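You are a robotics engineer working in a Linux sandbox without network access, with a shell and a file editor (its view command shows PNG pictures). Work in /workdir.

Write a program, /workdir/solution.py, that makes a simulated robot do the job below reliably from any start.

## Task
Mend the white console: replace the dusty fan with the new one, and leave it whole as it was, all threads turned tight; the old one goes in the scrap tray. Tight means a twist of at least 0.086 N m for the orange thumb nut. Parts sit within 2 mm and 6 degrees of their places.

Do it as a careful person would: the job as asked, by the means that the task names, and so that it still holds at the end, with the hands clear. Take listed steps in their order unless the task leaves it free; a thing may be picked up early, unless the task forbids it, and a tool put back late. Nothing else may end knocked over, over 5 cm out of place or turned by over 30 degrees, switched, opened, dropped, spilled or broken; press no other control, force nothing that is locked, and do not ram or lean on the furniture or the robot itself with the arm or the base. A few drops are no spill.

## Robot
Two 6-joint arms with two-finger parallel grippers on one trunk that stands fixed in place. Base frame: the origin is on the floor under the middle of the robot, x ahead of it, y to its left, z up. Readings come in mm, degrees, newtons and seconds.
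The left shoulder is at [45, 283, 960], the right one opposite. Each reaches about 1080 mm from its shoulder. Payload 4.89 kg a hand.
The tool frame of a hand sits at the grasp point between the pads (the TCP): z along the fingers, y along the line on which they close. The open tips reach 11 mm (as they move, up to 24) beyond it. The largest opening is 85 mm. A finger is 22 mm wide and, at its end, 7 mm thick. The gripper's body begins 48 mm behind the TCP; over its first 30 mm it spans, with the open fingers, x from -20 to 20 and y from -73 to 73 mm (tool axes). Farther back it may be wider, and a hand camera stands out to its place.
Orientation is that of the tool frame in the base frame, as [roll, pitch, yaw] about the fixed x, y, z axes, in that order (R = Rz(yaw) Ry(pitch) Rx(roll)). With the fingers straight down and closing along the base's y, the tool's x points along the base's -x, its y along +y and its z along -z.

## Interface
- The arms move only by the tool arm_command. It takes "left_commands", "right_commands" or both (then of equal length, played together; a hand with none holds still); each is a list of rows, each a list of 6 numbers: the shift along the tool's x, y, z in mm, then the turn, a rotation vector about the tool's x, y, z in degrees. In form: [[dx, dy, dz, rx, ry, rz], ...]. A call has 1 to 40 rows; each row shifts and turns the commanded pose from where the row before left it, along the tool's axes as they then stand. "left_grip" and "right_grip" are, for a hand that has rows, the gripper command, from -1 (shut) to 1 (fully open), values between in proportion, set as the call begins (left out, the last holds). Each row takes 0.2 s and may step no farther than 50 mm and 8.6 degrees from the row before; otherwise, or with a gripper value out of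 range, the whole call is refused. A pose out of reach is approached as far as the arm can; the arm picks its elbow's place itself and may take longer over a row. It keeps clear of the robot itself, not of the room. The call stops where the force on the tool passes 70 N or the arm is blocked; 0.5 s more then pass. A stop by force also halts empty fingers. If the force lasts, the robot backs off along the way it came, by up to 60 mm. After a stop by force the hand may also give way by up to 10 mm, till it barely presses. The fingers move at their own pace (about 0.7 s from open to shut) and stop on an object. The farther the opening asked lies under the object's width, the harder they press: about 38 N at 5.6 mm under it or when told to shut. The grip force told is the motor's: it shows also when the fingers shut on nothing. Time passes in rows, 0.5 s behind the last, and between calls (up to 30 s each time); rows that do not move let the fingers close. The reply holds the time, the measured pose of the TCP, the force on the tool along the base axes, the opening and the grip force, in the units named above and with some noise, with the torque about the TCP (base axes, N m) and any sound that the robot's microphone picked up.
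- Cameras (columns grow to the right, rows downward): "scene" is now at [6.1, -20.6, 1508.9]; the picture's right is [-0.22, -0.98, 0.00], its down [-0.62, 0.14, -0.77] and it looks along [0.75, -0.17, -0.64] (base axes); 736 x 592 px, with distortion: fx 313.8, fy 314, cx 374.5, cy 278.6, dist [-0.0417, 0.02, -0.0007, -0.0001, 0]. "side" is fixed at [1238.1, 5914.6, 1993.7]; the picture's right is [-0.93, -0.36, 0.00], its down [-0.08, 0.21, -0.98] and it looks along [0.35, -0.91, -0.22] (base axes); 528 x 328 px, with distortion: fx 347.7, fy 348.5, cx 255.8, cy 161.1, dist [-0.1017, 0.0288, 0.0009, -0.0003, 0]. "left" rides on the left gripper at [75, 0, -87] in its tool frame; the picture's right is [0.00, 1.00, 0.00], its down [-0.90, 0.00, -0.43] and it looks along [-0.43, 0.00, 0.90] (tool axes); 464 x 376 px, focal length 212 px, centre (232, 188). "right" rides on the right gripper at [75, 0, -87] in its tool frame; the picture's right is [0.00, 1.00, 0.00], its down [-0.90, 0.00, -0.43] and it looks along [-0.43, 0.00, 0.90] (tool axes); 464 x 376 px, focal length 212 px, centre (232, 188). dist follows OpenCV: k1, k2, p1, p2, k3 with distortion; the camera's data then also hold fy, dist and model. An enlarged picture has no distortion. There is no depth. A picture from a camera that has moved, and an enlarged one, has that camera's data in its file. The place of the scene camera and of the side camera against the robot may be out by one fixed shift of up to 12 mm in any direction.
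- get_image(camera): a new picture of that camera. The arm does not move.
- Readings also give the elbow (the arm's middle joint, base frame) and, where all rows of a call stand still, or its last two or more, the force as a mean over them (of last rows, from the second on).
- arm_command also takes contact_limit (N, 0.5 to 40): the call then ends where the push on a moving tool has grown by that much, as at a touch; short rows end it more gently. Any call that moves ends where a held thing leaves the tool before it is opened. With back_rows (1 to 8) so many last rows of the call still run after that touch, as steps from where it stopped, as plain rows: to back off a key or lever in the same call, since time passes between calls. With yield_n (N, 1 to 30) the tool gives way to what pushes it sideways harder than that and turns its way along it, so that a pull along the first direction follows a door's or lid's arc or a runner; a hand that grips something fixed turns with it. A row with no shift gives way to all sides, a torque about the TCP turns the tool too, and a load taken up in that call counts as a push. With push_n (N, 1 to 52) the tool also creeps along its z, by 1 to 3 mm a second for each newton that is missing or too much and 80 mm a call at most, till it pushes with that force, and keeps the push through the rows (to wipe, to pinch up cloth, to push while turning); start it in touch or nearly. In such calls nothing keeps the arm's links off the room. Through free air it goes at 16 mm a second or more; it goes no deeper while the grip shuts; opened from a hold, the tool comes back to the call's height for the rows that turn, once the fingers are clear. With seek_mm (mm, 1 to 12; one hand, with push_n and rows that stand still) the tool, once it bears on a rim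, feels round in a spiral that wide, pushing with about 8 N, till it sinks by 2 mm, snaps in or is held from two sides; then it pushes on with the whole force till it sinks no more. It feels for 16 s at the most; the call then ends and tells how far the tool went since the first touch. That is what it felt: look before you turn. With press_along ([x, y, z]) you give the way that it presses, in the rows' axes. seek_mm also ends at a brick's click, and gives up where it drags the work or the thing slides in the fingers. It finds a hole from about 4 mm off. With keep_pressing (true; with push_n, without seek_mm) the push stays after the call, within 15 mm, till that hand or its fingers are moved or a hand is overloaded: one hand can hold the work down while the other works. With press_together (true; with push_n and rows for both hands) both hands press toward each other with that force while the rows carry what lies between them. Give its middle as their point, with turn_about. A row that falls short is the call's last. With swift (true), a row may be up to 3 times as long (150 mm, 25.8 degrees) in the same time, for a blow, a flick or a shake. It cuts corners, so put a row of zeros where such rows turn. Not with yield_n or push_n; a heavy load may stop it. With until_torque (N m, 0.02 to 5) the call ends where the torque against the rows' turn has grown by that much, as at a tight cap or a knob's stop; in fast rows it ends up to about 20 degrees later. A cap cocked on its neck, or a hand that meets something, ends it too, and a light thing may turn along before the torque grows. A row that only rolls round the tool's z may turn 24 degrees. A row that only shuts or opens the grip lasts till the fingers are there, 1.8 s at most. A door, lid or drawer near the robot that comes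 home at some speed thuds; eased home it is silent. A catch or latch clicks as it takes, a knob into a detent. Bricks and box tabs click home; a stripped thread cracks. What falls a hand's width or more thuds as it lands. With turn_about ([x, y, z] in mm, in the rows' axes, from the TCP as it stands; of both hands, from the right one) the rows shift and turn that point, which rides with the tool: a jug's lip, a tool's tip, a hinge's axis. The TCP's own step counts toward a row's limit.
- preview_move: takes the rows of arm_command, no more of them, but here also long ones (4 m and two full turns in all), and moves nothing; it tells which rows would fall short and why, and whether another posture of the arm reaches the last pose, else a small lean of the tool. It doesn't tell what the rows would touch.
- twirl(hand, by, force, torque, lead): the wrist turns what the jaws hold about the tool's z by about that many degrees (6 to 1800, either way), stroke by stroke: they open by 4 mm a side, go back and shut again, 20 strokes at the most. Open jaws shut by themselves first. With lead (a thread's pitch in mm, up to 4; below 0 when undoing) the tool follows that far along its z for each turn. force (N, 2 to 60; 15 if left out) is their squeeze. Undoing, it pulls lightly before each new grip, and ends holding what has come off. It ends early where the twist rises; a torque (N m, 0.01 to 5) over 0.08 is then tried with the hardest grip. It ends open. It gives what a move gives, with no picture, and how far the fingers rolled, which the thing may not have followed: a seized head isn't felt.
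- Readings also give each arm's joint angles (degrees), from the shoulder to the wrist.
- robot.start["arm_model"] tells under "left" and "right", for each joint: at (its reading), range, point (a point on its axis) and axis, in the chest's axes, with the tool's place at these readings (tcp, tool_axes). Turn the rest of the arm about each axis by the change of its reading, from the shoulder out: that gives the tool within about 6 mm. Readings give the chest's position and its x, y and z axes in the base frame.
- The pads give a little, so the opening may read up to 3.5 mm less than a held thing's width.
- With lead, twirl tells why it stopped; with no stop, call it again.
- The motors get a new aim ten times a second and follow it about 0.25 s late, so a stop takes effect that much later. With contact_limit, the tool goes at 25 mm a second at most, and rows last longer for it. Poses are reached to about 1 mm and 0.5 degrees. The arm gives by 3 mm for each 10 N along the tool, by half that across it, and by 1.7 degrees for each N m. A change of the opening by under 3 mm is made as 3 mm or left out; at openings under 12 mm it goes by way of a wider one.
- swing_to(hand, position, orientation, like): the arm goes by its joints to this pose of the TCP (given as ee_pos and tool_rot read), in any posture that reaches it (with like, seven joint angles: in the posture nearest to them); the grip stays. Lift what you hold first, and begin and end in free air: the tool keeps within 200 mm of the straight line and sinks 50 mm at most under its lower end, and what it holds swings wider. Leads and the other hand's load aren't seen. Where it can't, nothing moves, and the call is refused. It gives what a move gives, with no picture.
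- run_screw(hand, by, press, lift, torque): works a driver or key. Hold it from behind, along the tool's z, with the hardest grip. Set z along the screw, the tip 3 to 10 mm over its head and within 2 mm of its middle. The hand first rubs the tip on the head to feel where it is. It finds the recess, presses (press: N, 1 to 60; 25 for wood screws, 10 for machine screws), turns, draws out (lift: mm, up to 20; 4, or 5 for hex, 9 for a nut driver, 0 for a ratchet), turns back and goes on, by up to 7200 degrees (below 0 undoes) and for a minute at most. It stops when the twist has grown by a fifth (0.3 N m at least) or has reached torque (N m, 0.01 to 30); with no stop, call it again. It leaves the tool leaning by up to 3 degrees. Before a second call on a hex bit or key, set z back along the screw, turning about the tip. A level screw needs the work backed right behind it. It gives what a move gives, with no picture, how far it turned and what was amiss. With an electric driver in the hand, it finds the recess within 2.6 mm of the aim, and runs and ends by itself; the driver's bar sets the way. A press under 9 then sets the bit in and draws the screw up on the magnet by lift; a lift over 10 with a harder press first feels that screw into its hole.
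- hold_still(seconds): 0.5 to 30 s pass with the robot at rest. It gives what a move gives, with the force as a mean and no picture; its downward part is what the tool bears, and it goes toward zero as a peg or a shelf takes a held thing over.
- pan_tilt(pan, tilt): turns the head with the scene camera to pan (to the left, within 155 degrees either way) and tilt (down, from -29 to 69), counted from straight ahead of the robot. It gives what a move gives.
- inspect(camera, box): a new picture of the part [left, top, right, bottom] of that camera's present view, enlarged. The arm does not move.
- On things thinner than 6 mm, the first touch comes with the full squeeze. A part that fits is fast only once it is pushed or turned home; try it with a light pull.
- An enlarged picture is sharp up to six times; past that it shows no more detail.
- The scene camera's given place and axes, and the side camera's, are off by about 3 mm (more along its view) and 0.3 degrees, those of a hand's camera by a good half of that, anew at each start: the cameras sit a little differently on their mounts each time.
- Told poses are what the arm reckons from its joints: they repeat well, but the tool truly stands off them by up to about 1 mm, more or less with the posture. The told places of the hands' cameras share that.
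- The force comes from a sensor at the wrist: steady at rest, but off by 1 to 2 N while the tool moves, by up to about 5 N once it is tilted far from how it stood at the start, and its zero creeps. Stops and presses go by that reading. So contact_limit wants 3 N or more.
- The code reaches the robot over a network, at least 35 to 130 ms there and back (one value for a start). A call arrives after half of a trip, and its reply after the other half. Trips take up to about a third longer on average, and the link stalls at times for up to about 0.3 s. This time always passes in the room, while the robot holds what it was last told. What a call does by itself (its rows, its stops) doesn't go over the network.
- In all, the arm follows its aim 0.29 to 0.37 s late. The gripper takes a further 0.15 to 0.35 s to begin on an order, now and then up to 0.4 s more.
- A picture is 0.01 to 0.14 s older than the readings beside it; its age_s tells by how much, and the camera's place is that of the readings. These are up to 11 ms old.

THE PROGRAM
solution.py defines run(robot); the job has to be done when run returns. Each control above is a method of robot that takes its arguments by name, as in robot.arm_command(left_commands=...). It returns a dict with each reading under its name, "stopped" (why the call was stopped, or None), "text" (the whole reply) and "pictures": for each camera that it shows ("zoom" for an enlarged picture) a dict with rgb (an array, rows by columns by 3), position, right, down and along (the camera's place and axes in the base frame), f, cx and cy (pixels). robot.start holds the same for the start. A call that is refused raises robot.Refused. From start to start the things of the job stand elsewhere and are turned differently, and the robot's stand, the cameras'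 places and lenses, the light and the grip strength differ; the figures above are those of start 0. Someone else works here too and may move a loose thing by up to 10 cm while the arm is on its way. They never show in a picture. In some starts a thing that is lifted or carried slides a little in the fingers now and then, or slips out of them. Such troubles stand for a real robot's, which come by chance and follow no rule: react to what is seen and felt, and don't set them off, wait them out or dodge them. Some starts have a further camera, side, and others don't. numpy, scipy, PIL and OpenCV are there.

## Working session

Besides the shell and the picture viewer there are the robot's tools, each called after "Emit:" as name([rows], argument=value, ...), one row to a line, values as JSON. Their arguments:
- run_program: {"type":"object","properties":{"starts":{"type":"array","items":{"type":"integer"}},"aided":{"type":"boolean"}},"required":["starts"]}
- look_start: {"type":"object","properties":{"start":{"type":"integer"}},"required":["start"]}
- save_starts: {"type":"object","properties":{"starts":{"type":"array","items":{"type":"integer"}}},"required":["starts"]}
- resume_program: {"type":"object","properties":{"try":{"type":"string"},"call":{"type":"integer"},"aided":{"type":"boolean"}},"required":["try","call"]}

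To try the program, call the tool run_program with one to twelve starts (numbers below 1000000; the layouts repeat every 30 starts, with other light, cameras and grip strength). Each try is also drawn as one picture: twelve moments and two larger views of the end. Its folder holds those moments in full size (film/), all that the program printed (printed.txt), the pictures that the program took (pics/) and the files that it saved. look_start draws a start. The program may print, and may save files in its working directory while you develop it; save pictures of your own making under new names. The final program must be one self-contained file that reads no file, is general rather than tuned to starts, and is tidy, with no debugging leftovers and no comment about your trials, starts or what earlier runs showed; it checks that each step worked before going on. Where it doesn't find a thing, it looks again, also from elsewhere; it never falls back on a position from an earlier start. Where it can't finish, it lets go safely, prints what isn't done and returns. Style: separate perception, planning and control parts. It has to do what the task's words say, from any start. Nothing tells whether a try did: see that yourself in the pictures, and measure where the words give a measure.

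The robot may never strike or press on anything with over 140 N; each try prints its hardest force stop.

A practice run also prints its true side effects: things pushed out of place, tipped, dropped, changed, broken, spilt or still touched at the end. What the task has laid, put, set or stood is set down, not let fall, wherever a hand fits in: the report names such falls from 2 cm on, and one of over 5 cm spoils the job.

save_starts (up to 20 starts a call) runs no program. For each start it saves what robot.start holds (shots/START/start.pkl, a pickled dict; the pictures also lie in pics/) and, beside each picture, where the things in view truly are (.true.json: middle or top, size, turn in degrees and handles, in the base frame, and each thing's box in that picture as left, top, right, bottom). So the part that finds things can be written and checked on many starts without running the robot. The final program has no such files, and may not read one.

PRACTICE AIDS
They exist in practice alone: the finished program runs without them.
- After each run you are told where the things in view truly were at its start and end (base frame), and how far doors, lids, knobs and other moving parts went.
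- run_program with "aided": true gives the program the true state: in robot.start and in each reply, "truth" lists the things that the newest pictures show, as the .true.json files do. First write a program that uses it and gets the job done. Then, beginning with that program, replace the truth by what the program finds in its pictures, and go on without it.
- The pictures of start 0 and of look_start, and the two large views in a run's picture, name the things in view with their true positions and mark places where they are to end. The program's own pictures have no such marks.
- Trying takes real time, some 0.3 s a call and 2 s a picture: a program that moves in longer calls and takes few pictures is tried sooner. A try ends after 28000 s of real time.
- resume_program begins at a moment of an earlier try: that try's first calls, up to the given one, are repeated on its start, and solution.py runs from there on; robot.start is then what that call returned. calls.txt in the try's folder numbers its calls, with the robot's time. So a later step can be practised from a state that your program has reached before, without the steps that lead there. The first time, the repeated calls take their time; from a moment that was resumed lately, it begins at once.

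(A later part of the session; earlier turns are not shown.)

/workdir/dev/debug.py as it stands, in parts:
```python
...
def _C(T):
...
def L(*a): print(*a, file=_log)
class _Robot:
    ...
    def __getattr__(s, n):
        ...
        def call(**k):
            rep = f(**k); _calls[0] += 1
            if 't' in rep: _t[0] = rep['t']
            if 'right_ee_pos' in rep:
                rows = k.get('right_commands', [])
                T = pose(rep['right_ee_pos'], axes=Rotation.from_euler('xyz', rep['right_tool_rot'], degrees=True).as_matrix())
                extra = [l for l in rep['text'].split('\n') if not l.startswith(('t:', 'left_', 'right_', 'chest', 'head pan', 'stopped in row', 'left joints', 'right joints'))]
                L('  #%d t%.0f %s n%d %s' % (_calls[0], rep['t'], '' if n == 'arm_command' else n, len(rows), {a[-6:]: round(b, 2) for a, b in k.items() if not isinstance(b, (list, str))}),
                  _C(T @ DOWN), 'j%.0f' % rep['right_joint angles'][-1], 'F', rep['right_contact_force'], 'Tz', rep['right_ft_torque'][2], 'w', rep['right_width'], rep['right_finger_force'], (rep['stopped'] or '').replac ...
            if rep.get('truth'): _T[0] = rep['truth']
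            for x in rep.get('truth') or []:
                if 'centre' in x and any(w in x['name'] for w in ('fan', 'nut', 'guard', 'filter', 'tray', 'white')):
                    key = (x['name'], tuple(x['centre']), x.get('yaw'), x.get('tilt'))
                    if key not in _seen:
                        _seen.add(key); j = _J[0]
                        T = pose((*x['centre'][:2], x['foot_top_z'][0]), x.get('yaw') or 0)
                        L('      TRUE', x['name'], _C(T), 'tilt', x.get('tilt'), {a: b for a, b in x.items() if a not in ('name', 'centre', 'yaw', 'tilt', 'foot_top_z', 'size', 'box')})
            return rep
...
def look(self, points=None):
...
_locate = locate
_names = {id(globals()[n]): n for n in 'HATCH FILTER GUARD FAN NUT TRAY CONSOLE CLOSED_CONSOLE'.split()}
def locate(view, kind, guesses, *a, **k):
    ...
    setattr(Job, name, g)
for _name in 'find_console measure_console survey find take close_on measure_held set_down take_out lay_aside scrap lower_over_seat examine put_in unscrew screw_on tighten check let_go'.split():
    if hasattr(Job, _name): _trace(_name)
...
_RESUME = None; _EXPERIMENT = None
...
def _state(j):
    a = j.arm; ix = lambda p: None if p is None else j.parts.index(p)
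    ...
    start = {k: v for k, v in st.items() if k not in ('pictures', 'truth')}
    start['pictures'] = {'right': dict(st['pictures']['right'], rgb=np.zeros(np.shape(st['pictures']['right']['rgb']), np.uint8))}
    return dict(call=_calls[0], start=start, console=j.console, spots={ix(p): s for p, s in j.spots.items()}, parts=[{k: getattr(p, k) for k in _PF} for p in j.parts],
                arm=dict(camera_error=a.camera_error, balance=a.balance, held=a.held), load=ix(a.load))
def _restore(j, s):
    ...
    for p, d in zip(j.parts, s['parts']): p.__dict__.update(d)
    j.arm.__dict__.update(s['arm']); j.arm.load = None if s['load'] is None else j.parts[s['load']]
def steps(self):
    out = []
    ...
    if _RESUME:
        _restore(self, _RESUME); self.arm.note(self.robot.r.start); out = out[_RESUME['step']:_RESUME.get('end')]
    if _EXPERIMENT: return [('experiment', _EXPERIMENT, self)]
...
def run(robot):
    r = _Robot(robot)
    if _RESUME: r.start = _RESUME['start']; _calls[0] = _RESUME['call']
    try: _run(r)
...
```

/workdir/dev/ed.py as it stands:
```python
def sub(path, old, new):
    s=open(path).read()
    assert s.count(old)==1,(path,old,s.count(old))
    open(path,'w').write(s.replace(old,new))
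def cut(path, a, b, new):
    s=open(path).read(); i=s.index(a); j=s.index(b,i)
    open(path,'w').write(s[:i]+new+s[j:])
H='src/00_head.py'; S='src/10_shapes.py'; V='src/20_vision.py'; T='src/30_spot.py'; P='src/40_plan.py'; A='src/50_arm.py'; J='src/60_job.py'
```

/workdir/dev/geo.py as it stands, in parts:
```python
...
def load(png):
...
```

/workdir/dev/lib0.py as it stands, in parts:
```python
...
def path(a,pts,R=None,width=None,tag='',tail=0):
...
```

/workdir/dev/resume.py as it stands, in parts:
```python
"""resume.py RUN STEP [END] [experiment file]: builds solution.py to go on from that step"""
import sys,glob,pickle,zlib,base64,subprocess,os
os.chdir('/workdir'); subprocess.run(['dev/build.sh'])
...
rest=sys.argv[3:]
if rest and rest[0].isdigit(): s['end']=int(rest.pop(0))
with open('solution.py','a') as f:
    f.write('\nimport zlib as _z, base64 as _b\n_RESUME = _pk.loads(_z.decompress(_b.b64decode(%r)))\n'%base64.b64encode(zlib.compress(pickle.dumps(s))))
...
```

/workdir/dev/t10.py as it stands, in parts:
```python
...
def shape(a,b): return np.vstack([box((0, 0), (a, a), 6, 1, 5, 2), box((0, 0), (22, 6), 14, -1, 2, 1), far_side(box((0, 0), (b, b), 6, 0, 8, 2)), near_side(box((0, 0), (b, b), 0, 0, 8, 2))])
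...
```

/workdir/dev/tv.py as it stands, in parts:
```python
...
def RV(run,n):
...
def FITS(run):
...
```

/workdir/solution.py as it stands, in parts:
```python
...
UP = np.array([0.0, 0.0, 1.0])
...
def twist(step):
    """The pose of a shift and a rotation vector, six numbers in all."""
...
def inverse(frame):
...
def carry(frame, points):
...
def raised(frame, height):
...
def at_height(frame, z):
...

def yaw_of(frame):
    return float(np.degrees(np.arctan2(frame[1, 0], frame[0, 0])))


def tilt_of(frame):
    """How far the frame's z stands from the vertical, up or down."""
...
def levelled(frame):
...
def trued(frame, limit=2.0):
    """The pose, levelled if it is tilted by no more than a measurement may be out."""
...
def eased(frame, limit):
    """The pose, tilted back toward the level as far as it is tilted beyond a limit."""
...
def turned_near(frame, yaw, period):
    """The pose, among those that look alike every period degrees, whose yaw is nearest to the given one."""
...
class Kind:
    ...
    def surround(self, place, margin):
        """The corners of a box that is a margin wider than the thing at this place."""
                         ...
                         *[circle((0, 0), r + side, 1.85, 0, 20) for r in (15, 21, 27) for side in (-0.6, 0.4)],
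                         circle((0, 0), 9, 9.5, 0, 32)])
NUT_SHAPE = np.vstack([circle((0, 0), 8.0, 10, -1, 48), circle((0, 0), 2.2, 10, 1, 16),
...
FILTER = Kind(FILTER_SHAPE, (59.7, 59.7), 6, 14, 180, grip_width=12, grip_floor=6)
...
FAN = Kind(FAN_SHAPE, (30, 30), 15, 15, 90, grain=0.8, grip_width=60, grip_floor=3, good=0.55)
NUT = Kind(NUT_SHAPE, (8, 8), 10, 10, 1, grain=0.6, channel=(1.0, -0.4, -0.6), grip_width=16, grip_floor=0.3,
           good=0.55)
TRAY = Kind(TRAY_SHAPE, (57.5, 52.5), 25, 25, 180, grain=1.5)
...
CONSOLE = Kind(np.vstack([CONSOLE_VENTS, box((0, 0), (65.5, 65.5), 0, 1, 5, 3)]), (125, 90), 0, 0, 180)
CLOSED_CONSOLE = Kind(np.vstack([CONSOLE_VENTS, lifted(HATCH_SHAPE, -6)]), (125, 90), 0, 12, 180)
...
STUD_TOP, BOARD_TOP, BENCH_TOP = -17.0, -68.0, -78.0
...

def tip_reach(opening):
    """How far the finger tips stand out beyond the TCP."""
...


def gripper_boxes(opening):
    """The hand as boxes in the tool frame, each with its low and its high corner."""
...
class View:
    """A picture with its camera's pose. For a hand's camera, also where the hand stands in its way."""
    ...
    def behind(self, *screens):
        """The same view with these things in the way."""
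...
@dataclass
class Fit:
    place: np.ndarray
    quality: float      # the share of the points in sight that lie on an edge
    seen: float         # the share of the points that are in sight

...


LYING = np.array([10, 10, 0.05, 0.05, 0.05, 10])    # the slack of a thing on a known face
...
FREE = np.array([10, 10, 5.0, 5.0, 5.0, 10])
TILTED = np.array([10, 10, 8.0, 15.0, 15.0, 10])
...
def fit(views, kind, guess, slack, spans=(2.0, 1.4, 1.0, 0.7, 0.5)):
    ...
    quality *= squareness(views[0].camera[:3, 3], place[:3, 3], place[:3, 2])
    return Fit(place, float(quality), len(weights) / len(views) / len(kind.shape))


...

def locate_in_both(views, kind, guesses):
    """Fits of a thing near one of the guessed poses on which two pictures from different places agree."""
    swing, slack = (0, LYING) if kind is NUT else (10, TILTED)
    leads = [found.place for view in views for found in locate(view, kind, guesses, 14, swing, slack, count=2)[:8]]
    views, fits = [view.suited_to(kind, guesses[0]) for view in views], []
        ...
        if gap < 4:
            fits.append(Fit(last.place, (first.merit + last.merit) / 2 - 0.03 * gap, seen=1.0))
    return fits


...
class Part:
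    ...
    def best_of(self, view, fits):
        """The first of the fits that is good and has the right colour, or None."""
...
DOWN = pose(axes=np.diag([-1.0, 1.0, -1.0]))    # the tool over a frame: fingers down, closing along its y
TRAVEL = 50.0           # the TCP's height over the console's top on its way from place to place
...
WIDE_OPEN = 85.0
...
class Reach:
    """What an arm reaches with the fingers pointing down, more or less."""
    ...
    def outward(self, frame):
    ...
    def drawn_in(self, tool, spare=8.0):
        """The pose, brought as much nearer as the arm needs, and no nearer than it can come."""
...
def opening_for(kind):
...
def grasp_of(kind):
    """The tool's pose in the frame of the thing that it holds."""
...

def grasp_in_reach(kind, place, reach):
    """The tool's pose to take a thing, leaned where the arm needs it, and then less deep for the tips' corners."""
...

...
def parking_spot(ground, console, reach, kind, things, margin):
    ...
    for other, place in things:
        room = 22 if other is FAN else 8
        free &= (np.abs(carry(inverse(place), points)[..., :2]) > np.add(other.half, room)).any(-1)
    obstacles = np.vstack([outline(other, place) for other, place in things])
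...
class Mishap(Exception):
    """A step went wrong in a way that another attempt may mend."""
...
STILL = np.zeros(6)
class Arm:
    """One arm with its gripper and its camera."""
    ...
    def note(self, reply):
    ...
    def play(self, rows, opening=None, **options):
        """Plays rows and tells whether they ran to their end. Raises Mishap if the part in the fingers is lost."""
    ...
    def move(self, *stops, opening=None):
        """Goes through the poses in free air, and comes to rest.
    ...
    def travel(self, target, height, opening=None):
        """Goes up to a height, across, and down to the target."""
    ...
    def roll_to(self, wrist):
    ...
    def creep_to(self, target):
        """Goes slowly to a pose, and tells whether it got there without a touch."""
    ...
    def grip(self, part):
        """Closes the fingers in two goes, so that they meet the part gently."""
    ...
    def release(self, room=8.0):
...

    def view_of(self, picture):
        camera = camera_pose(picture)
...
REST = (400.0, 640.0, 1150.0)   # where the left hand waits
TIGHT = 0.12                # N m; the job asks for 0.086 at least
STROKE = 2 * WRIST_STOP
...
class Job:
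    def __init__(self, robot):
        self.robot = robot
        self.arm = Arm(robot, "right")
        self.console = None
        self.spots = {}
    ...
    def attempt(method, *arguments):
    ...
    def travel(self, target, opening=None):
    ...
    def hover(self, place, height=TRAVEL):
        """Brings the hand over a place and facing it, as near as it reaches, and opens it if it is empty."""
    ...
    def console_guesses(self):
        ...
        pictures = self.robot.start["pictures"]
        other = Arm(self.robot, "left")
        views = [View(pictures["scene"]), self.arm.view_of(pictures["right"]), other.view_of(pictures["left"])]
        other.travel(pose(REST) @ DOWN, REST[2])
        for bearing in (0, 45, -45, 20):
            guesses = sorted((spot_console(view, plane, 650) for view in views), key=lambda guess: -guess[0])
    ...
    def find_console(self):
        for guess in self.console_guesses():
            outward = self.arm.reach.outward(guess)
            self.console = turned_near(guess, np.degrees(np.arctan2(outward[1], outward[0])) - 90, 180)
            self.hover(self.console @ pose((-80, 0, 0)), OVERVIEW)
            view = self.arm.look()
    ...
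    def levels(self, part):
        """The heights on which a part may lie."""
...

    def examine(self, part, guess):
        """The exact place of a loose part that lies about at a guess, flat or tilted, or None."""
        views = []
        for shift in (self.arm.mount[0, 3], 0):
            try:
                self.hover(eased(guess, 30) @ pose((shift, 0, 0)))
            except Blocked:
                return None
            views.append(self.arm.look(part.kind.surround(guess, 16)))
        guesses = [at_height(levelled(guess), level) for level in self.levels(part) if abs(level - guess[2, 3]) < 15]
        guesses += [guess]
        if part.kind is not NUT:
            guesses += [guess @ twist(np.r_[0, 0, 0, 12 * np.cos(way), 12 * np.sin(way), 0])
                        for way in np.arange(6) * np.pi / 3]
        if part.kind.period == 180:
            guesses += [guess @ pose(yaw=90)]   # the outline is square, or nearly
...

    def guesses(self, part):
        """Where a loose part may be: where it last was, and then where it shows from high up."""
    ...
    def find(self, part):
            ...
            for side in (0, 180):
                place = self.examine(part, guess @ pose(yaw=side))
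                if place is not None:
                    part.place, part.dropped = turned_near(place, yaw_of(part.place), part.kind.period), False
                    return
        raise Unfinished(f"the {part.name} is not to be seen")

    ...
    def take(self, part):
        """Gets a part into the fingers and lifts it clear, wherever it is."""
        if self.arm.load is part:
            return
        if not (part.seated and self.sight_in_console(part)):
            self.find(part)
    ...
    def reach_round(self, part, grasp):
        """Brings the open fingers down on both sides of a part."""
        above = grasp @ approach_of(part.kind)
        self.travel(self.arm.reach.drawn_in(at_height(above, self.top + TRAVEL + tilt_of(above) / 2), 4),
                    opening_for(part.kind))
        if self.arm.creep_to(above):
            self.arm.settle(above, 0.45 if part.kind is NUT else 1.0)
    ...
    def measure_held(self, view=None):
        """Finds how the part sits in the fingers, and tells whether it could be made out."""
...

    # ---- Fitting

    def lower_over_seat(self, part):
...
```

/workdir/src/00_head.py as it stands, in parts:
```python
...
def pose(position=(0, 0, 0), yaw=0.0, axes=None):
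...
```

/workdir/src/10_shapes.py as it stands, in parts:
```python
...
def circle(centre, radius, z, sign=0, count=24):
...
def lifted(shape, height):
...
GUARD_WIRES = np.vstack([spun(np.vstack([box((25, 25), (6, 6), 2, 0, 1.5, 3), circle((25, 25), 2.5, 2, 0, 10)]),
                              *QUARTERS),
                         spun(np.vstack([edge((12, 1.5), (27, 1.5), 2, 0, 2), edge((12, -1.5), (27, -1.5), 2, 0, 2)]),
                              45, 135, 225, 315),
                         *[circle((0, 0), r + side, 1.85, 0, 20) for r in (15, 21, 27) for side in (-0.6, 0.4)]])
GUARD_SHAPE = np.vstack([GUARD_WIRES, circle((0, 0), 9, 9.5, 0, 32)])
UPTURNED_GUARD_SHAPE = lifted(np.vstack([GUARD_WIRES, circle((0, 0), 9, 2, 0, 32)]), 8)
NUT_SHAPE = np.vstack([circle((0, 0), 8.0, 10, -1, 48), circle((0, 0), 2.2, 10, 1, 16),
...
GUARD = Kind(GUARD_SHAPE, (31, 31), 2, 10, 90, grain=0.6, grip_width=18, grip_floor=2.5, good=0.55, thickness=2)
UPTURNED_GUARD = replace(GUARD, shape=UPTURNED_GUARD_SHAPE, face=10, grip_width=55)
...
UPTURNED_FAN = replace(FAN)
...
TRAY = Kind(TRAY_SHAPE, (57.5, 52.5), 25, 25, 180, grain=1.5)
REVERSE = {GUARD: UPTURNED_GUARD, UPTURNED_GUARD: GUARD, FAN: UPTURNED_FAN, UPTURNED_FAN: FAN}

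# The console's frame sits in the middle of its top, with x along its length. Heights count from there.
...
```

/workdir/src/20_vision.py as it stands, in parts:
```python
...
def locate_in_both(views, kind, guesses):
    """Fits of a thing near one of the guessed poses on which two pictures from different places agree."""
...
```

```bash
cd /workdir && cat > dev/t11.py <<'E'
exec(open('dev/tv.py').read())
from multiprocessing import Pool
N=int(sys.argv[1]) if len(sys.argv)>1 else 32
GUARD.shape=np.vstack([GUARD_WIRES, circle((0, 0), 9, 9.5, 0, N)])
UPTURNED_GUARD.shape=lifted(np.vstack([GUARD_WIRES, circle((0, 0), 9, 2, 0, N)]), 8)
def work(d):
    run=os.path.basename(d); out=[]
    try: F=FITS(run)
    except Exception: return out
    for a,b in zip(F,F[1:]):
        if a[1]==b[1]=='GUARD' and b[0]==a[0]+1 and len(a[2])>3 and len(a[2])==len(b[2]):
            vs=[RV(run,a[0]),RV(run,b[0])]
            t=[x for x in vs[1].truth or [] if 'guard' in x['name'] and 'centre' in x]
            gs=a[2]
            r=[]
            for kind,g in ((GUARD,gs),(UPTURNED_GUARD,[x@pose((0,0,-8)) for x in gs])):
                fs=locate_in_both(vs,kind,g); r.append(max([f.merit for f in fs],default=0))
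            out.append((run,a[0],t and t[0].get('tilt'),np.round(r,3),round(r[0]-r[1],3)))
    return out
if __name__=='__main__':
    with Pool(8) as p:
        res=[x for o in p.map(work,sorted(glob.glob('runs/04[12]_start*'))) for x in o]
    for x in res: print(*x)
E
nproc; time python3 dev/t11.py 32
```

```text
2
041_start53 33 0 [0.78 0.71] 0.075
041_start54 33 0 [0.88 0.8 ] 0.084
041_start55 33 0 [0.79 0.72] 0.071
041_start56 33 0 [0.88 0.8 ] 0.074
041_start58 33 0 [0.77 0.7 ] 0.073
041_start59 33 0 [0.81 0.76] 0.057
041_start60 33 0 [0.9  0.84] 0.066
041_start61 33 0 [0.87 0.81] 0.059
041_start62 33 0 [0.86 0.79] 0.066
041_start63 33 0 [0.89 0.81] 0.074
041_start64 36 0 [0.85 0.79] 0.063
041_start65 33 0 [0.86 0.79] 0.076
042_start66 19 0 [0.86 0.8 ] 0.054
042_start66 37 0 [0.85 0.79] 0.064
042_start67 36 0 [0.86 0.79] 0.064
042_start68 36 0 [0.88 0.82] 0.057
042_start69 33 0 [0.87 0.8 ] 0.075
042_start70 33 0 [0.86 0.79] 0.072
042_start71 36 0 [0.87 0.8 ] 0.071
042_start72 36 0 [0.87 0.79] 0.08
042_start73 18 180 [0.78 0.83] -0.052
042_start73 20 180 [0.79 0.85] -0.052
042_start73 21 180 [0.79 0.85] -0.053
042_start73 22 180 [0.78 0.84] -0.061
042_start73 23 180 [0.79 0.85] -0.055
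042_start73 24 180 [0.79 0.84] -0.057
042_start73 25 180 [0.78 0.84] -0.064
042_start73 26 180 [0.79 0.84] -0.053
042_start73 27 180 [0.79 0.84] -0.048
042_start73 28 180 [0.79 0.84] -0.048
042_start74 33 0 [0.9  0.84] 0.06
042_start74 36 180 [0.23 0.22] 0.006
042_start74 37 180 [0.27 0.19] 0.077
042_start74 38 180 [0.22 0.22] -0.004
042_start74 39 180 [0.22 0.18] 0.035
042_start74 40 180 [0.2  0.22] -0.022
042_start74 41 180 [0.2  0.23] -0.028
042_start74 42 180 [0.26 0.19] 0.067
042_start74 45 180 [0.77 0.84] -0.074
042_start74 47 180 [0.78 0.84] -0.061
042_start74 48 180 [0.76 0.84] -0.076
042_start74 49 180 [0.77 0.84] -0.07
042_start74 50 180 [0.78 0.85] -0.067
042_start74 51 180 [0.78 0.84] -0.07
042_start74 52 180 [0.79 0.84] -0.05
042_start74 53 180 [0.79 0.83] -0.044
042_start74 54 180 [0.78 0.82] -0.041
042_start74 55 180 [0.8  0.84] -0.039
042_start75 33 0 [0.87 0.79] 0.071
042_start76 36 0 [0.88 0.82] 0.061
042_start77 33 0 [0.87 0.8 ] 0.077
real	1m49.562s
user	3m4.815s
sys	0m5.961s
```

```bash
cd /workdir && python3 - <<'E'
exec(open('dev/ed.py').read())
sub(S,'circle((0, 0), 9, 9.5, 0, 32)])','circle((0, 0), 9, 9.5, 0, 48)])')
sub(S,'circle((0, 0), 9, 2, 0, 32)]), 8)','circle((0, 0), 9, 2, 0, 48)]), 8)')
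sub(S,'''REVERSE = {GUARD: UPTURNED_GUARD, UPTURNED_GUARD: GUARD, FAN: UPTURNED_FAN, UPTURNED_FAN: FAN}
''','''RIGHTED = {UPTURNED_GUARD: GUARD, UPTURNED_FAN: FAN}
''')
sub(S,'''def tip_reach(opening):''','''def sides_of(kind):
    """The kinds as which a thing may lie, with either side up."""
    return next((pair for pair in RIGHTED.items() if kind in pair), (kind,))


def tip_reach(opening):''')
# fits know their kind
sub(V,'''class Fit:
    place: np.ndarray
''','''class Fit:
    kind: Kind
    place: np.ndarray
''')
sub(V,'return Fit(place, float(quality)','return Fit(kind, place, float(quality)')
sub(V,'fits.append(Fit(last.place,','fits.append(Fit(kind, last.place,')
sub(V,'''def locate_in_both(views, kind, guesses):
    """Fits of a thing near one of the guessed poses on which two pictures from different places agree."""
    swing, slack = (0, LYING) if kind is NUT else (10, TILTED)
''','''def poses_near(kind, guess, levels):
    """Poses that a loose thing may have if it seems to lie at a guess: flat on one of the levels, or tilted."""
    poses = [at_height(levelled(guess), level) for level in levels if abs(level - guess[2, 3]) < 15] + [guess]
    if kind is not NUT:
        poses += [guess @ twist(np.r_[0, 0, 0, 12 * np.cos(way), 12 * np.sin(way), 0])
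                  for way in np.arange(6) * np.pi / 3]
    if kind.period == 180:
        poses += [guess @ pose(yaw=90)]     # the outline is square, or nearly
    return poses


def locate_in_both(views, kind, guess, levels):
    """Fits of a thing that lies about at a guess, on which two pictures from different places agree."""
    swing, slack = (0, LYING) if kind is NUT else (10, TILTED)
    guesses = poses_near(kind, guess, levels)
''')
cut(J,'    def examine(self, part, guess):','    def guesses(self, part):','''    def examine(self, part, guess):
        """The exact fit of a loose part that lies about at a guess, flat or tilted and with either side up, or None."""
        views = []
        for shift in (self.arm.mount[0, 3], 0):
            try:
                self.hover(eased(guess, 30) @ pose((shift, 0, 0)))
            except Blocked:
                return None
            views.append(self.arm.look(part.kind.surround(guess, 16)))
        fits = [found for kind in sides_of(part.kind)
                for found in locate_in_both(views, kind, raised(guess, part.kind.face - kind.face), self.levels(part))
                if carry(found.place, kind.corners)[:, 2].min() > self.top + BENCH_TOP - 5]
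        return part.best_of(views[-1], sorted(fits, key=lambda f: 0.02 * min(tilt_of(f.place), 4) - f.merit))

''')
sub(J,'''                place = self.examine(part, guess @ pose(yaw=side))
                if place is not None:
                    part.place, part.dropped = turned_near(place, yaw_of(part.place), part.kind.period), False
                    return
''','''                found = self.examine(part, guess @ pose(yaw=side))
                if found is not None:
                    if found.kind is not part.kind:
                        self.spots.pop(part, None)
                    part.kind, part.dropped = found.kind, False
                    part.place = turned_near(trued(found.place), yaw_of(part.place), part.kind.period)
                    return
''')
sub(J,'''        self.arm = Arm(robot, "right")
''','''        self.arm, self.helper = Arm(robot, "right"), Arm(robot, "left")
''')
sub(J,'''        other = Arm(self.robot, "left")
        views = [View(pictures["scene"]), self.arm.view_of(pictures["right"]), other.view_of(pictures["left"])]
        other.travel(pose(REST) @ DOWN, REST[2])
''','''        views = [View(pictures["scene"]), self.arm.view_of(pictures["right"]), self.helper.view_of(pictures["left"])]
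        self.helper.travel(pose(REST) @ DOWN, REST[2])
''')
sub(J,'''        """Gets a part into the fingers and lifts it clear, wherever it is."""
        if self.arm.load is part:
            return
        if not''','''        """Gets a part into the fingers, right side up if it is to be used again."""
        if self.arm.load is not part:
            self.pick_up(part)
        if part.kind in RIGHTED and part is not self.old_fan:
            self.turn_over(part)

    def pick_up(self, part):
        """Takes hold of a part and lifts it clear, wherever it is."""
        if not''')
sub(J,'''        self.travel(self.arm.reach.drawn_in(at_height(above, self.top + TRAVEL + tilt_of(above) / 2), 4),
                    opening_for(part.kind))
''','''        height = max(self.top + TRAVEL + tilt_of(above) / 2, above[2, 3] + 8)
        self.travel(self.arm.reach.drawn_in(at_height(above, height), 4), opening_for(part.kind))
''')
sub(J,'''    # ---- Fitting
''','''    # ---- Turning over a part that has landed upside down

    def turn_over(self, part):
        """The left hand pinches the held part by its rim, rolls by half a turn, and hands it back."""
        pinch = self.present(part)
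        try:
            self.helper.pinch(pinch, part.kind.thickness, REST[2])
            self.arm.release()
            part.kind, part.dropped = RIGHTED[part.kind], True
            self.arm.move(raised(self.arm.tool, 70))
            self.helper.roll_to(self.helper.wrist - np.copysign(180, self.helper.wrist))
            part.place = self.helper.tool @ pose(yaw=180) @ inverse(pinch_of(part.kind))
            self.attempt(self.take_back, part)
        finally:
            self.helper.withdraw(pose(REST) @ DOWN)
        if part.dropped:
            raise Mishap(f"the {part.name} slipped out of the left hand")

    def present(self, part):
        """Holds the part out level toward the left arm, and gives the pose in which that hand can pinch it."""
        if self.arm.held[0, 0] > 0:     # the camera belongs on the far side
            self.arm.held = self.arm.held @ pose(yaw=180)
        station = self.console @ pose(HANDOVER)
        self.travel(pose(station[:3, 3], heading(-self.helper.reach.outward(station))) @ inverse(self.arm.held))
        self.measure_held()
        return trued(self.arm.tool @ self.arm.held, 6) @ pinch_of(part.kind)

    def take_back(self, part):
        """Takes the part from the left hand, if that still has it."""
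        if not self.helper.pinches(part.kind.thickness):
            return
        self.travel(raised(part.place @ grasp_of(part.kind), 70), WIDE_OPEN)
        view = self.arm.look(part.kind.surround(part.place, 12))
        view = view.behind((self.helper.tool, gripper_boxes(self.helper.width)))
        found = part.best_of(view, locate(view, part.kind, [part.place], 10, 12, FREE))
        if found is not None:
            part.place = trued(found.place)
        self.reach_round(part, part.place @ grasp_of(part.kind))
        self.arm.grip(part)
        part.dropped = False

    # ---- Fitting
''')
sub(J,'''TIGHT = 0.12 ''','''HANDOVER = (-170.0, -30.0, 140.0)   # where the hands pass a part to each other, in the console's frame
TIGHT = 0.12 ''')
sub(J,'''            outward = self.arm.reach.outward(guess)
            self.console = turned_near(guess, np.degrees(np.arctan2(outward[1], outward[0])) - 90, 180)
''','''            self.console = turned_near(guess, heading(self.arm.reach.outward(guess)) - 90, 180)
''')
sub(H,'''def yaw_of(frame):
    return float(np.degrees(np.arctan2(frame[1, 0], frame[0, 0])))
''','''def heading(way):
    return float(np.degrees(np.arctan2(way[1], way[0])))


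def yaw_of(frame):
    return heading(frame[:3, 0])
''')
sub(P,'''        room = 22 if other is FAN else 8
''','''        room = 22 if other.grip_width > other.half[0] else 8    # some are taken by their outside
''')
sub(P,'''def grasp_in_reach(''','''def pinch_of(kind):
    """The tool's pose, in a thing's frame, to hold it by the two faces of its rim, clear of its middle."""
    position = (17 + tip_reach(kind.thickness), 0, kind.face - kind.thickness / 2)
    return pose(position, axes=np.column_stack([(0, -1, 0), (0, 0, 1), (-1, 0, 0)]))


def hanging(tool):
    """The pose that a hand with level fingers has once it is swung down about its wrist."""
    swing = Rotation.from_rotvec(90 * np.cross(UP, tool[:3, 2]), degrees=True).as_matrix()
    return pose(carry(tool, (0, 0, -Reach.HAND)) - Reach.HAND * UP, axes=swing @ tool[:3, :3])


def grasp_in_reach(''')
sub(A,'''    def view_of(self, picture):''','''    def pinch(self, tool, thickness, height):
        """Comes from a height to a pose with the fingers level, and closes them on a rim that lies between them."""
        before = tool @ pose((0, 0, -35))
        self.travel(at_height(hanging(before), height), height, thickness + 20)
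        self.move(before)
        if self.creep_to(tool):
            self.play([STILL], opening=thickness + 1.5)
            self.play([STILL], opening=0)
        if not self.pinches(thickness):
            raise Mishap(f"the {self.side} hand did not get hold of the rim")

    def pinches(self, thickness):
        return max(thickness - 3.5, 0.6) < self.width < thickness + 2

    def withdraw(self, rest):
        """Lets go of a rim, backs away from it and goes to a pose of rest."""
        if tilt_of(self.tool) > 45:
            self.play([STILL], opening=self.width + 18)
            self.move(self.tool @ pose((0, 0, -35)))
            self.move(at_height(hanging(self.tool), rest[2, 3]))
        self.travel(rest, rest[2, 3])

    def view_of(self, picture):''')
E
python3 - <<'E'
import re
p='/workdir/dev/debug.py'; s=open(p).read()
s=s.replace("'HATCH FILTER GUARD FAN NUT TRAY CONSOLE CLOSED_CONSOLE'","'HATCH FILTER GUARD FAN NUT TRAY CONSOLE CLOSED_CONSOLE UPTURNED_GUARD UPTURNED_FAN'")
s=s.replace("screw_on tighten check let_go'","screw_on tighten check let_go turn_over present take_back'")
s=s.replace("""            if 'right_ee_pos' in rep:
                rows = k.get('right_commands', [])
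                T = pose(rep['right_ee_pos'], axes=Rotation.from_euler('xyz', rep['right_tool_rot'], degrees=True).as_matrix())
""","""            if 'left_commands' in k and 'left_ee_pos' in rep:
                T = pose(rep['left_ee_pos'], axes=Rotation.from_euler('xyz', rep['left_tool_rot'], degrees=True).as_matrix())
                extra = [l for l in rep['text'].split('\\n') if not l.startswith(('t:', 'left_', 'right_', 'chest', 'head pan', 'stopped in row', 'left joints', 'right joints'))]
                L('  #%d t%.0f LEFT n%d %s' % (_calls[0], rep['t'], len(k['left_commands']), {a[-6:]: round(b, 2) for a, b in k.items() if not isinstance(b, (list, str))}),
                  _C(T), np.round(rep['left_joint angles']), 'F', rep['left_contact_force'], 'FR', rep['right_contact_force'], 'w', rep['left_width'], rep['left_finger_force'], (rep['stopped'] or '')[:200], *extra)
            elif 'right_ee_pos' in rep:
                rows = k.get('right_commands', [])
                T = pose(rep['right_ee_pos'], axes=Rotation.from_euler('xyz', rep['right_tool_rot'], degrees=True).as_matrix())
""")
s=s.replace("parts=[{k: getattr(p, k) for k in _PF} for p in j.parts],","parts=[{k: getattr(p, k) for k in _PF} for p in j.parts], kinds=[_names[id(p.kind)] for p in j.parts],")
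s=s.replace("start['pictures'] = {'right': dict(st['pictures']['right'], rgb=np.zeros(np.shape(st['pictures']['right']['rgb']), np.uint8))}","start['pictures'] = {n: dict(st['pictures'][n], rgb=np.zeros(np.shape(st['pictures'][n]['rgb']), np.uint8)) for n in ('left', 'right')}")
s=s.replace("    j.arm.__dict__.update(s['arm']);","    for p, n in zip(j.parts, s.get('kinds', [])): p.kind = globals()[n]\n    j.arm.__dict__.update(s['arm']);")
s=s.replace("self.arm.note(self.robot.r.start);","self.arm.note(self.robot.r.start); self.helper.note(self.robot.r.start);")
s=s.replace("    if _RESUME: r.start = _RESUME['start'];","    if _RESUME: _RESUME['start']['pictures'].setdefault('left', _RESUME['start']['pictures']['right']); r.start = _RESUME['start'];")
open(p,'w').write(s)
p='/workdir/dev/resume.py'; s=open(p).read()
s=s.replace("with open('solution.py'","""if os.environ.get('CALL'): s['call']=int(os.environ['CALL'])
if os.environ.get('PATCH'): exec(os.environ['PATCH'])
with open('solution.py'""")
s=s.replace("import sys,","import numpy as np, sys,")
open(p,'w').write(s)
E
CALL=131 PATCH="p=s['parts'][2]; p.update(seated=False,dropped=True,place=s['console']@np.array([[1,0,0,-375],[0,1,0,19],[0,0,1,22],[0,0,0,1.]]))" python3 dev/resume.py 042_start73 6 7
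```

```text
1778 solution.py
try 042_start73 call 131
```

Emit:
resume_program(try="042_start73", call=131, aided=true)

```text
start 73: the program ran to its end; ended at 950 s after 357 calls; force stops 10, the hardest at 105 N; side effects: none; picture: runs/043_start73/film.png
truly, at the start (base frame, mm): new fan middle [520.0, 134.0, 757.0], turned 48.0 degrees; fan hatch middle [746.0, -4.0, 821.0], turned -45.0 degrees; scrap top [661.0, 216.0, 754.0], turned -45.0 degrees; yellow small plug middle [569.0, 358.0, 749.0], turned 135.0 degrees; blue flat plug middle [548.0, 391.0, 749.0], turned 135.0 degrees; purple small plug middle [513.0, 410.0, 749.0], turned 135.0 degrees; scrap tray middle [661.0, 216.0, 762.0], turned -45.0 degrees; red flat plug middle [493.0, 443.0, 749.0], turned 135.0 degrees; yellow lead middle [669.0, 458.0, 747.0]; green small plug middle [459.0, 463.0, 749.0], turned 135.0 degrees; blue lead middle [649.0, 492.0, 747.0]; purple lead middle [613.0, 510.0, 747.0]; lead mat middle [617.0, 514.0, 742.0], turned -45.0 degrees; red lead middle [594.0, 544.0, 747.0]; green lead middle [559.0, 563.0, 747.0]; yellow flat plug middle [770.0, 560.0, 749.0], turned -45.0 degrees
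truly, at the end (base frame, mm): new fan middle [521.0, 134.0, 757.0], turned 48.0 degrees; fan guard middle [498.0, 266.0, 746.0], turned 24.0 degrees; dust filter middle [385.0, 233.0, 747.0], turned -45.0 degrees; orange thumb nut middle [585.0, 60.0, 755.0], turned -92.0 degrees; orange thumb nut middle [616.0, 98.0, 755.0], turned -92.0 degrees; fan hatch middle [902.0, -210.0, 759.0], turned -45.0 degrees; dusty fan middle [746.0, -3.0, 783.0], turned -45.0 degrees; scrap top [661.0, 216.0, 754.0], turned -45.0 degrees; yellow small plug middle [569.0, 358.0, 749.0], turned 135.0 degrees; blue flat plug middle [548.0, 391.0, 749.0], turned 135.0 degrees; purple small plug middle [513.0, 410.0, 749.0], turned 135.0 degrees; scrap tray middle [661.0, 216.0, 762.0], turned -45.0 degrees; red flat plug middle [493.0, 443.0, 749.0], turned 135.0 degrees; green small plug middle [459.0, 463.0, 749.0], turned 135.0 degrees; yellow lead middle [669.0, 458.0, 747.0]; purple lead middle [613.0, 510.0, 747.0]
Setback: the arm did not get to where it was sent.
Setback: the arm did not get to where it was sent.
Setback: the arm did not get to where it was sent.
Setback: the arm did not get to where it was sent.
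Setback: the arm did not get to where it was sent.
Setback: the arm did not get to where it was sent.
Setback: the arm did not get to where it was sent.
Setback: the arm did not get to where it was sent.
Setback: the arm did not get to where it was sent.
Setback: the arm did not get to where it was sent.
Setback: the arm did not get to where it was sent.
Setback: the arm did not get to where it was sent.
Setback: something is in the way of the fingers at the guard.
Setback: something is in the way of the fingers at the guard.
Stopped: something is in the way of the fingers at the guard. Not done: take out the guard.
Setback: the arm did not get to where it was sent.
Setback: the arm did not get to where it was sent.
Setback: the arm did not get to where it was sent.
Setback: the arm did not get to where it was sent.
Setback: the arm did not get to where it was sent.
Setback: the arm did not get to where it was sent.
Setback: the arm did not get to where it was sent.
The hand is not clear: the arm did not get to where it was sent.
time 950.4 calls 488 views 103
```

```bash
cd /workdir && cut -c1-260 runs/043_start73/log.txt | head -75
```

```text
STEP 6 call 131
take_out guard t0 #131
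take guard t0 #131
find guard t0 #131
  #132 t288  n5 {'t_grip': 1.0} [-375.14   19.3   160.55] y0.09 t0.34 j93 F [0.0, 0.1, 0.1] Tz 0.0 w 85.2 0.1 
      TRUE new fan [-257.01  -61.74  -67.  ] y92.89 t0.16 tilt 0 {}
      TRUE fan hatch [255.68 -36.54 -68.19] y-0.11 t0.16 tilt 0 {}
      TRUE scrap tray [-215.71   95.16  -67.33] y-0.11 t0.16 tilt 0 {}
      TRUE white console [ -0.22  -0.71 -67.67] y-0.11 t0.16 tilt 0 {}
      TRUE fan guard [-316.27   11.91  -66.97] y1.89 t0.16 tilt 180 {}
      TRUE dust filter [-423.26  -87.61  -76.58] y-0.11 t0.16 tilt 0 {}
      TRUE orange thumb nut [-159.45  -69.    -67.21] y-47.11 t0.16 tilt 0 {}
      TRUE orange thumb nut [-164.31  -20.2   -67.27] y-47.11 t0.16 tilt 0 {}
      TRUE dusty fan [ -0.87   0.04 -41.67] y-0.11 t0.16 tilt 0 {}
  #133 view 1
    fit v1 GUARD [-315.18   12.97  -61.09] y1.87 t1.24 vs guess [97.09 -4.72 16.22  0.45 -1.32  1.87] q [0.77, 0.76, 0.71, 0.44] seen 1.00 1.7s
examine guard t288 #133
  #134 t296  n6 {'t_grip': 1.0} [-239.21   15.48   51.15] y1.79 t0.27 j82 F [0.0, 0.0, 0.7] Tz 0.0 w 85.2 0.0 
  #135 view 2 zoom
  #136 t298  n4 {'t_grip': 1.0} [-315.16   12.37   50.92] y1.69 t0.34 j87 F [0.0, -0.1, 0.2] Tz -0.01 w 85.2 0.0 
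  #137 view 3 zoom
    fit v2 UPTURNED_GUARD [-315.97   12.14  -67.23] y1.72 t0.37 vs guess [-0.8  -0.79 10.08 -0.23  0.08 -0.15] q [0.84, 0.84, 0.84, 0.84] seen 1.00 0.8s
    fit v3 UPTURNED_GUARD [-315.32   12.31  -67.4 ] y1.71 t0.17 vs guess [-0.14 -0.64  9.91  0.02 -0.29 -0.16] q [0.87, 0.87, 0.87, 0.87] seen 1.00 0.7s
    fit v2 GUARD [-315.97   12.21  -59.24] y1.72 t1.22 vs guess [-0.82 -0.73  8.06 -0.96 -0.75 -0.16] q [0.78, 0.78, 0.78, 0.78] seen 1.00 0.7s
    fit v3 GUARD [-315.33   12.33  -59.46] y1.70 t0.22 vs guess [-0.18 -0.63  7.85 -0.02 -0.32 -0.17] q [0.78, 0.78, 0.77, 0.77] seen 1.00 0.7s
close_on guard t298 #137
  #138 t303  n3 {'t_grip': 0.55} [-314.8    12.44   51.02] y1.69 t0.34 j87 F [0.1, -0.3, -0.2] Tz -0.01 w 66.4 0.0 
  #139 t308  n21 {'_limit': 6} [-314.78   12.66  -33.18] y1.69 t0.39 j88 F [-0.1, -0.1, 0.8] Tz 0.0 w 66.4 0.1 
  #140 t310  n5 {'_limit': 6} [-314.95   12.79  -43.98] y1.69 t0.39 j88 F [-0.1, 0.0, 1.0] Tz 0.0 w 66.4 0.0 
  #141 t311  n1 {'t_grip': 0.33} [-314.95   12.65  -44.18] y1.69 t0.39 j88 F [-0.3, -0.2, 1.6] Tz 0.0 w 56.4 0.1 
  #142 t312  n1 {'t_grip': -1.0} [-314.95   12.65  -43.88] y1.69 t0.39 j88 F [-0.4, 0.0, 1.8] Tz 0.0 w 55.6 42.3 
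      TRUE fan guard [-315.56   12.61  -66.98] y1.89 t0.16 tilt 180 {}
    held [-0.41  0.   -0.37  0.    0.2   0.  ]
  #143 t314  n6 {'_limit': 16.0} [-314.77   12.53  -30.08] y1.69 t0.39 j88 F [0.4, 0.0, -0.9] Tz -0.04 w 55.6 42.1 
      TRUE fan guard [-316.24   11.93  -52.97] y1.89 t0.16 tilt 180 {}
  #144 t315  n3 {} [-314.59   12.37   50.62] y1.69 t0.39 j88 F [-0.2, 0.2, -0.3] Tz -0.01 w 55.6 42.8 
      TRUE fan guard [-316.06   12.05   28.03] y1.89 t0.16 tilt 180 {}
turn_over guard t315 #144
present guard t315 #144
  #145 t318  n9 {} [-314.88   12.23   50.32] y-165.91 t0.16 j-105 F [-0.3, 0.2, 0.3] Tz -0.02 w 55.6 42.7 
      TRUE fan guard [-313.94   12.75   27.02] y-166.11 t0.16 tilt 179 {}
  #146 t320  n6 {} [-170.02  -29.73  163.76] y-166.01 t0.16 j-116 F [-0.4, 0.0, 0.5] Tz 0.01 w 55.6 42.8 
      TRUE fan guard [-169.51  -29.77  140.76] y-166.11 t0.16 tilt 179 {}
measure_held  t320 #146
  #147 view 4 zoom
    fit v4 UPTURNED_GUARD [-168.75  -28.94  140.36] y-166.11 t0.56 vs guess [-0.6   0.17  0.48  0.44 -0.33 -0.06] q [0.74, 0.74, 0.74, 0.74] seen 1.00 0.6s
    held [-1.01  0.17  0.12  0.45 -0.11 -0.06]
  #148 t323 LEFT n10 {} [-698.1   212.36  334.09] y101.39 t0.29 [ -52.  -15.    0.  102.   87.   90. -176.] F [0.1, 0.1, -0.3] FR [-0.5, 0.3, 0.4] w 85.2 0.1  left hand out of reach, approached as far as the arm can: row 6 (row 6: joint 6 at its end (1 is at t
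  #149 t326 LEFT n11 {'t_grip': -0.48} [-476.81 -105.55  332.17] y104.09 t0.15 [   6.  -28.    0.  110.   82.   90. -115.] F [0.2, 0.1, -0.4] FR [-0.3, 0.3, 0.5] w 22.4 0.0 
  #150 t329 LEFT n12 {} [-242.99  -48.07  150.05] y103.89 t89.65 [  6.  45.   0. 137. 272.  65. -90.] F [2.5, -0.2, -0.9] FR [-0.2, 0.6, 0.3] w 22.4 0.0 
  #151 t331 LEFT n9 {'_limit': 6} [-208.33  -39.65  149.96] y103.89 t89.75 [  8.  45.   0. 131. 266.  67. -90.] F [2.6, 0.5, -0.5] FR [-0.4, 0.5, 0.1] w 22.4 0.1 
  #152 t332 LEFT n1 {'t_grip': -0.92} [-208.19  -39.65  149.86] y103.89 t89.75 [  8.  45.   0. 131. 266.  67. -90.] F [2.4, 0.5, -0.5] FR [-0.1, 0.9, -0.7] w 2.9 0.5 
  #153 t334 LEFT n1 {'t_grip': -1.0} [-208.12  -39.58  149.96] y103.89 t89.75 [  8.  45.   0. 131. 266.  67. -90.] F [2.8, 0.5, 0.0] FR [-0.3, 0.2, -1.1] w 2.0 36.4 
      TRUE fan guard [-169.51  -29.77  140.76] y-166.11 t0.16 tilt 180 {}
  #154 t335  n1 {'t_grip': 0.48} [-170.45  -29.73  163.46] y-166.01 t0.07 j-116 F [0.3, -0.1, 0.3] Tz -0.02 w 62.8 0.0 
  #155 t337  n3 {} [-170.43  -29.63  234.26] y-166.01 t0.07 j-116 F [0.0, -0.3, 0.5] Tz -0.02 w 62.8 0.0 
  #156 t338 LEFT n8 {} [-208.26  -39.72  149.66] y106.16 t89.82 [   8.   46.    0.  131.  267.   67. -176.] F [2.2, 0.4, -0.5] FR [0.1, -0.2, 0.5] w 2.0 37.0  left hand out of reach, approached as far as the arm can: row 4 (row 4: joint 6 at its end (1 is at t
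      TRUE fan guard [-170.26  -26.27  118.75] y-166.11 t0.16 tilt 94 {}
take_back guard t338 #156
  #157 t340  n18 {'t_grip': 1.0} [-175.31 -130.32  225.33] y-165.91 t51.05 j-104 F [-0.3, -1.6, 0.9] Tz -0.04 w 84.8 0.1  right hand out of reach, approached as far as the arm can: row 7 (row 7: joint 3 at its end (1 is at the shoulder); short by 6.0 mm and 4.
      TRUE fan guard [-170.26  -26.27  118.75] y-166.11 t0.16 tilt 95 {}
  #158 t341  n7 {'t_grip': 1.0} [-175.24 -130.39  225.13] y-166.01 t51.15 j-104 F [-0.4, -1.6, -0.1] Tz -0.03 w 84.8 0.0  right hand out of reach, approached as far as the arm can: row 1 (row 1: joint 3 at its end (1 is at the shoulder); short by 21.0 mm and 7
  #159 t343  n3 {} [-175.17 -130.32  225.12] y-166.01 t51.15 j-104 F [-0.3, -1.6, 0.5] Tz -0.04 w 84.8 0.1 
!! take_back Blocked the arm did not get to where it was sent
take_back guard t343 #159
  #160 t344  n12 {'t_grip': 1.0} [-174.68 -134.5   224.23] y-165.91 t52.85 j-103 F [-0.3, -1.9, 0.5] Tz -0.05 w 84.8 0.0  right hand out of reach, approached as far as the arm can: row 1 (row 1: joint 3 at its end (1 is at the shoulder); short by 9.0 mm and 6.
  #161 t345  n6 {'t_grip': 1.0} [-174.54 -134.78  223.33] y-166.01 t52.95 j-103 F [-0.5, -1.9, 0.4] Tz -0.03 w 84.8 0.1  right hand out of reach, approached as far as the arm can: row 1 (row 1: joint 3 at its end (1 is at the shoulder); short by 26.0 mm and 8.
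  #162 t346  n3 {} [-174.61 -134.85  223.33] y-166.01 t52.95 j-103 F [-0.6, -1.8, 0.4] Tz -0.02 w 84.8 0.0 
!! take_back Blocked the arm did not get to where it was sent
take_back guard t346 #162
  #163 t347  n11 {'t_grip': 1.0} [-174.91 -141.64  222.94] y-166.01 t55.45 j-102 F [-0.2, -1.9, 0.0] Tz -0.04 w 84.8 0.2  right hand out of reach, approached as far as the arm can: row 1 (row 1: joint 3 at its end (1 is at the shoulder); short by 9.0 mm and 6.
  #164 t348  n6 {'t_grip': 1.0} [-174.77 -141.78  221.74] y-166.01 t55.45 j-102 F [-0.5, -2.5, 0.5] Tz -0.05 w 84.8 0.0  right hand out of reach, approached as far as the arm can: row 1 (row 1: joint 3 at its end (1 is at the shoulder); short by 28.0 mm and 8.
  #165 t350  n3 {} [-174.77 -141.78  221.84] y-166.01 t55.45 j-102 F [-0.3, -2.7, 0.4] Tz -0.08 w 84.8 0.1 
!! take_back Blocked the arm did not get to where it was sent
take_back guard t350 #165
```

View /workdir/runs/043_start73/film.png

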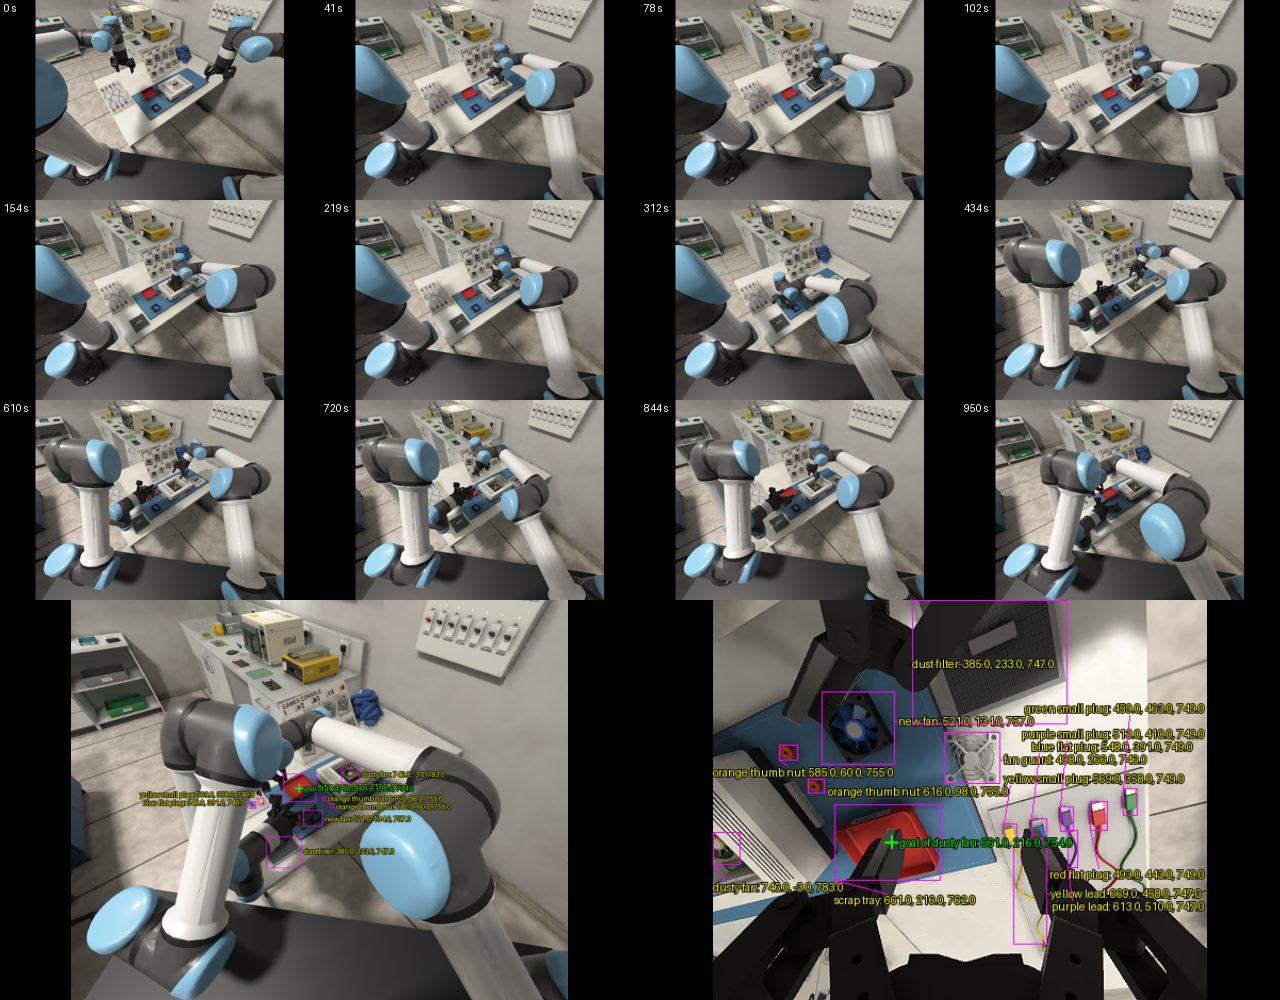

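```bash
cd /workdir && python3 - <<'E'
import pickle,numpy as np
st=pickle.load(open('shots/0/start.pkl','rb'))
for s in ('left','right'):
    m=st['arm_model'][s]
    for k,v in m.items(): print(s,k,np.round(v,2).tolist() if not isinstance(v,str) else v)
E
```

```text
left at [6.43, 4.51, 0.0, 101.69, 106.23, 89.99, 6.41]
left range [[-170.0, 170.0], [-95.0, 112.0], [0.0, 0.0], [2.0, 164.0], [-66.0, 273.0], [-170.0, 170.0], [-175.0, 175.0]]
left point [[60.0, 420.0, 0.0], [44.6, 282.9, 0.0], [44.6, 282.9, 0.0], [92.4, 409.3, 423.7], [466.5, 367.2, 314.3], [452.3, 241.0, 314.3], [551.7, 229.7, 214.4]]
left axis [[0.0, 0.0, -1.0], [0.11, 0.99, 0.0], [0.0, 0.0, 0.0], [0.11, 0.99, 0.0], [-0.11, -0.99, 0.0], [0.99, -0.11, 0.0], [-0.0, 0.0, 1.0]]Traceback (most recent call last):
  File "<stdin>", line 5, in <module>
    return _wrapfunc(a, 'round', decimals=decimals, out=out)
    return _wrapit(obj, method, *args, **kwds)
    result = getattr(arr, method)(*args, **kwds)
numpy._core._exceptions._UFuncOutputCastingError: Cannot cast ufunc 'multiply' output from dtype('float64') to dtype('bool') with casting rule 'same_kind'
```

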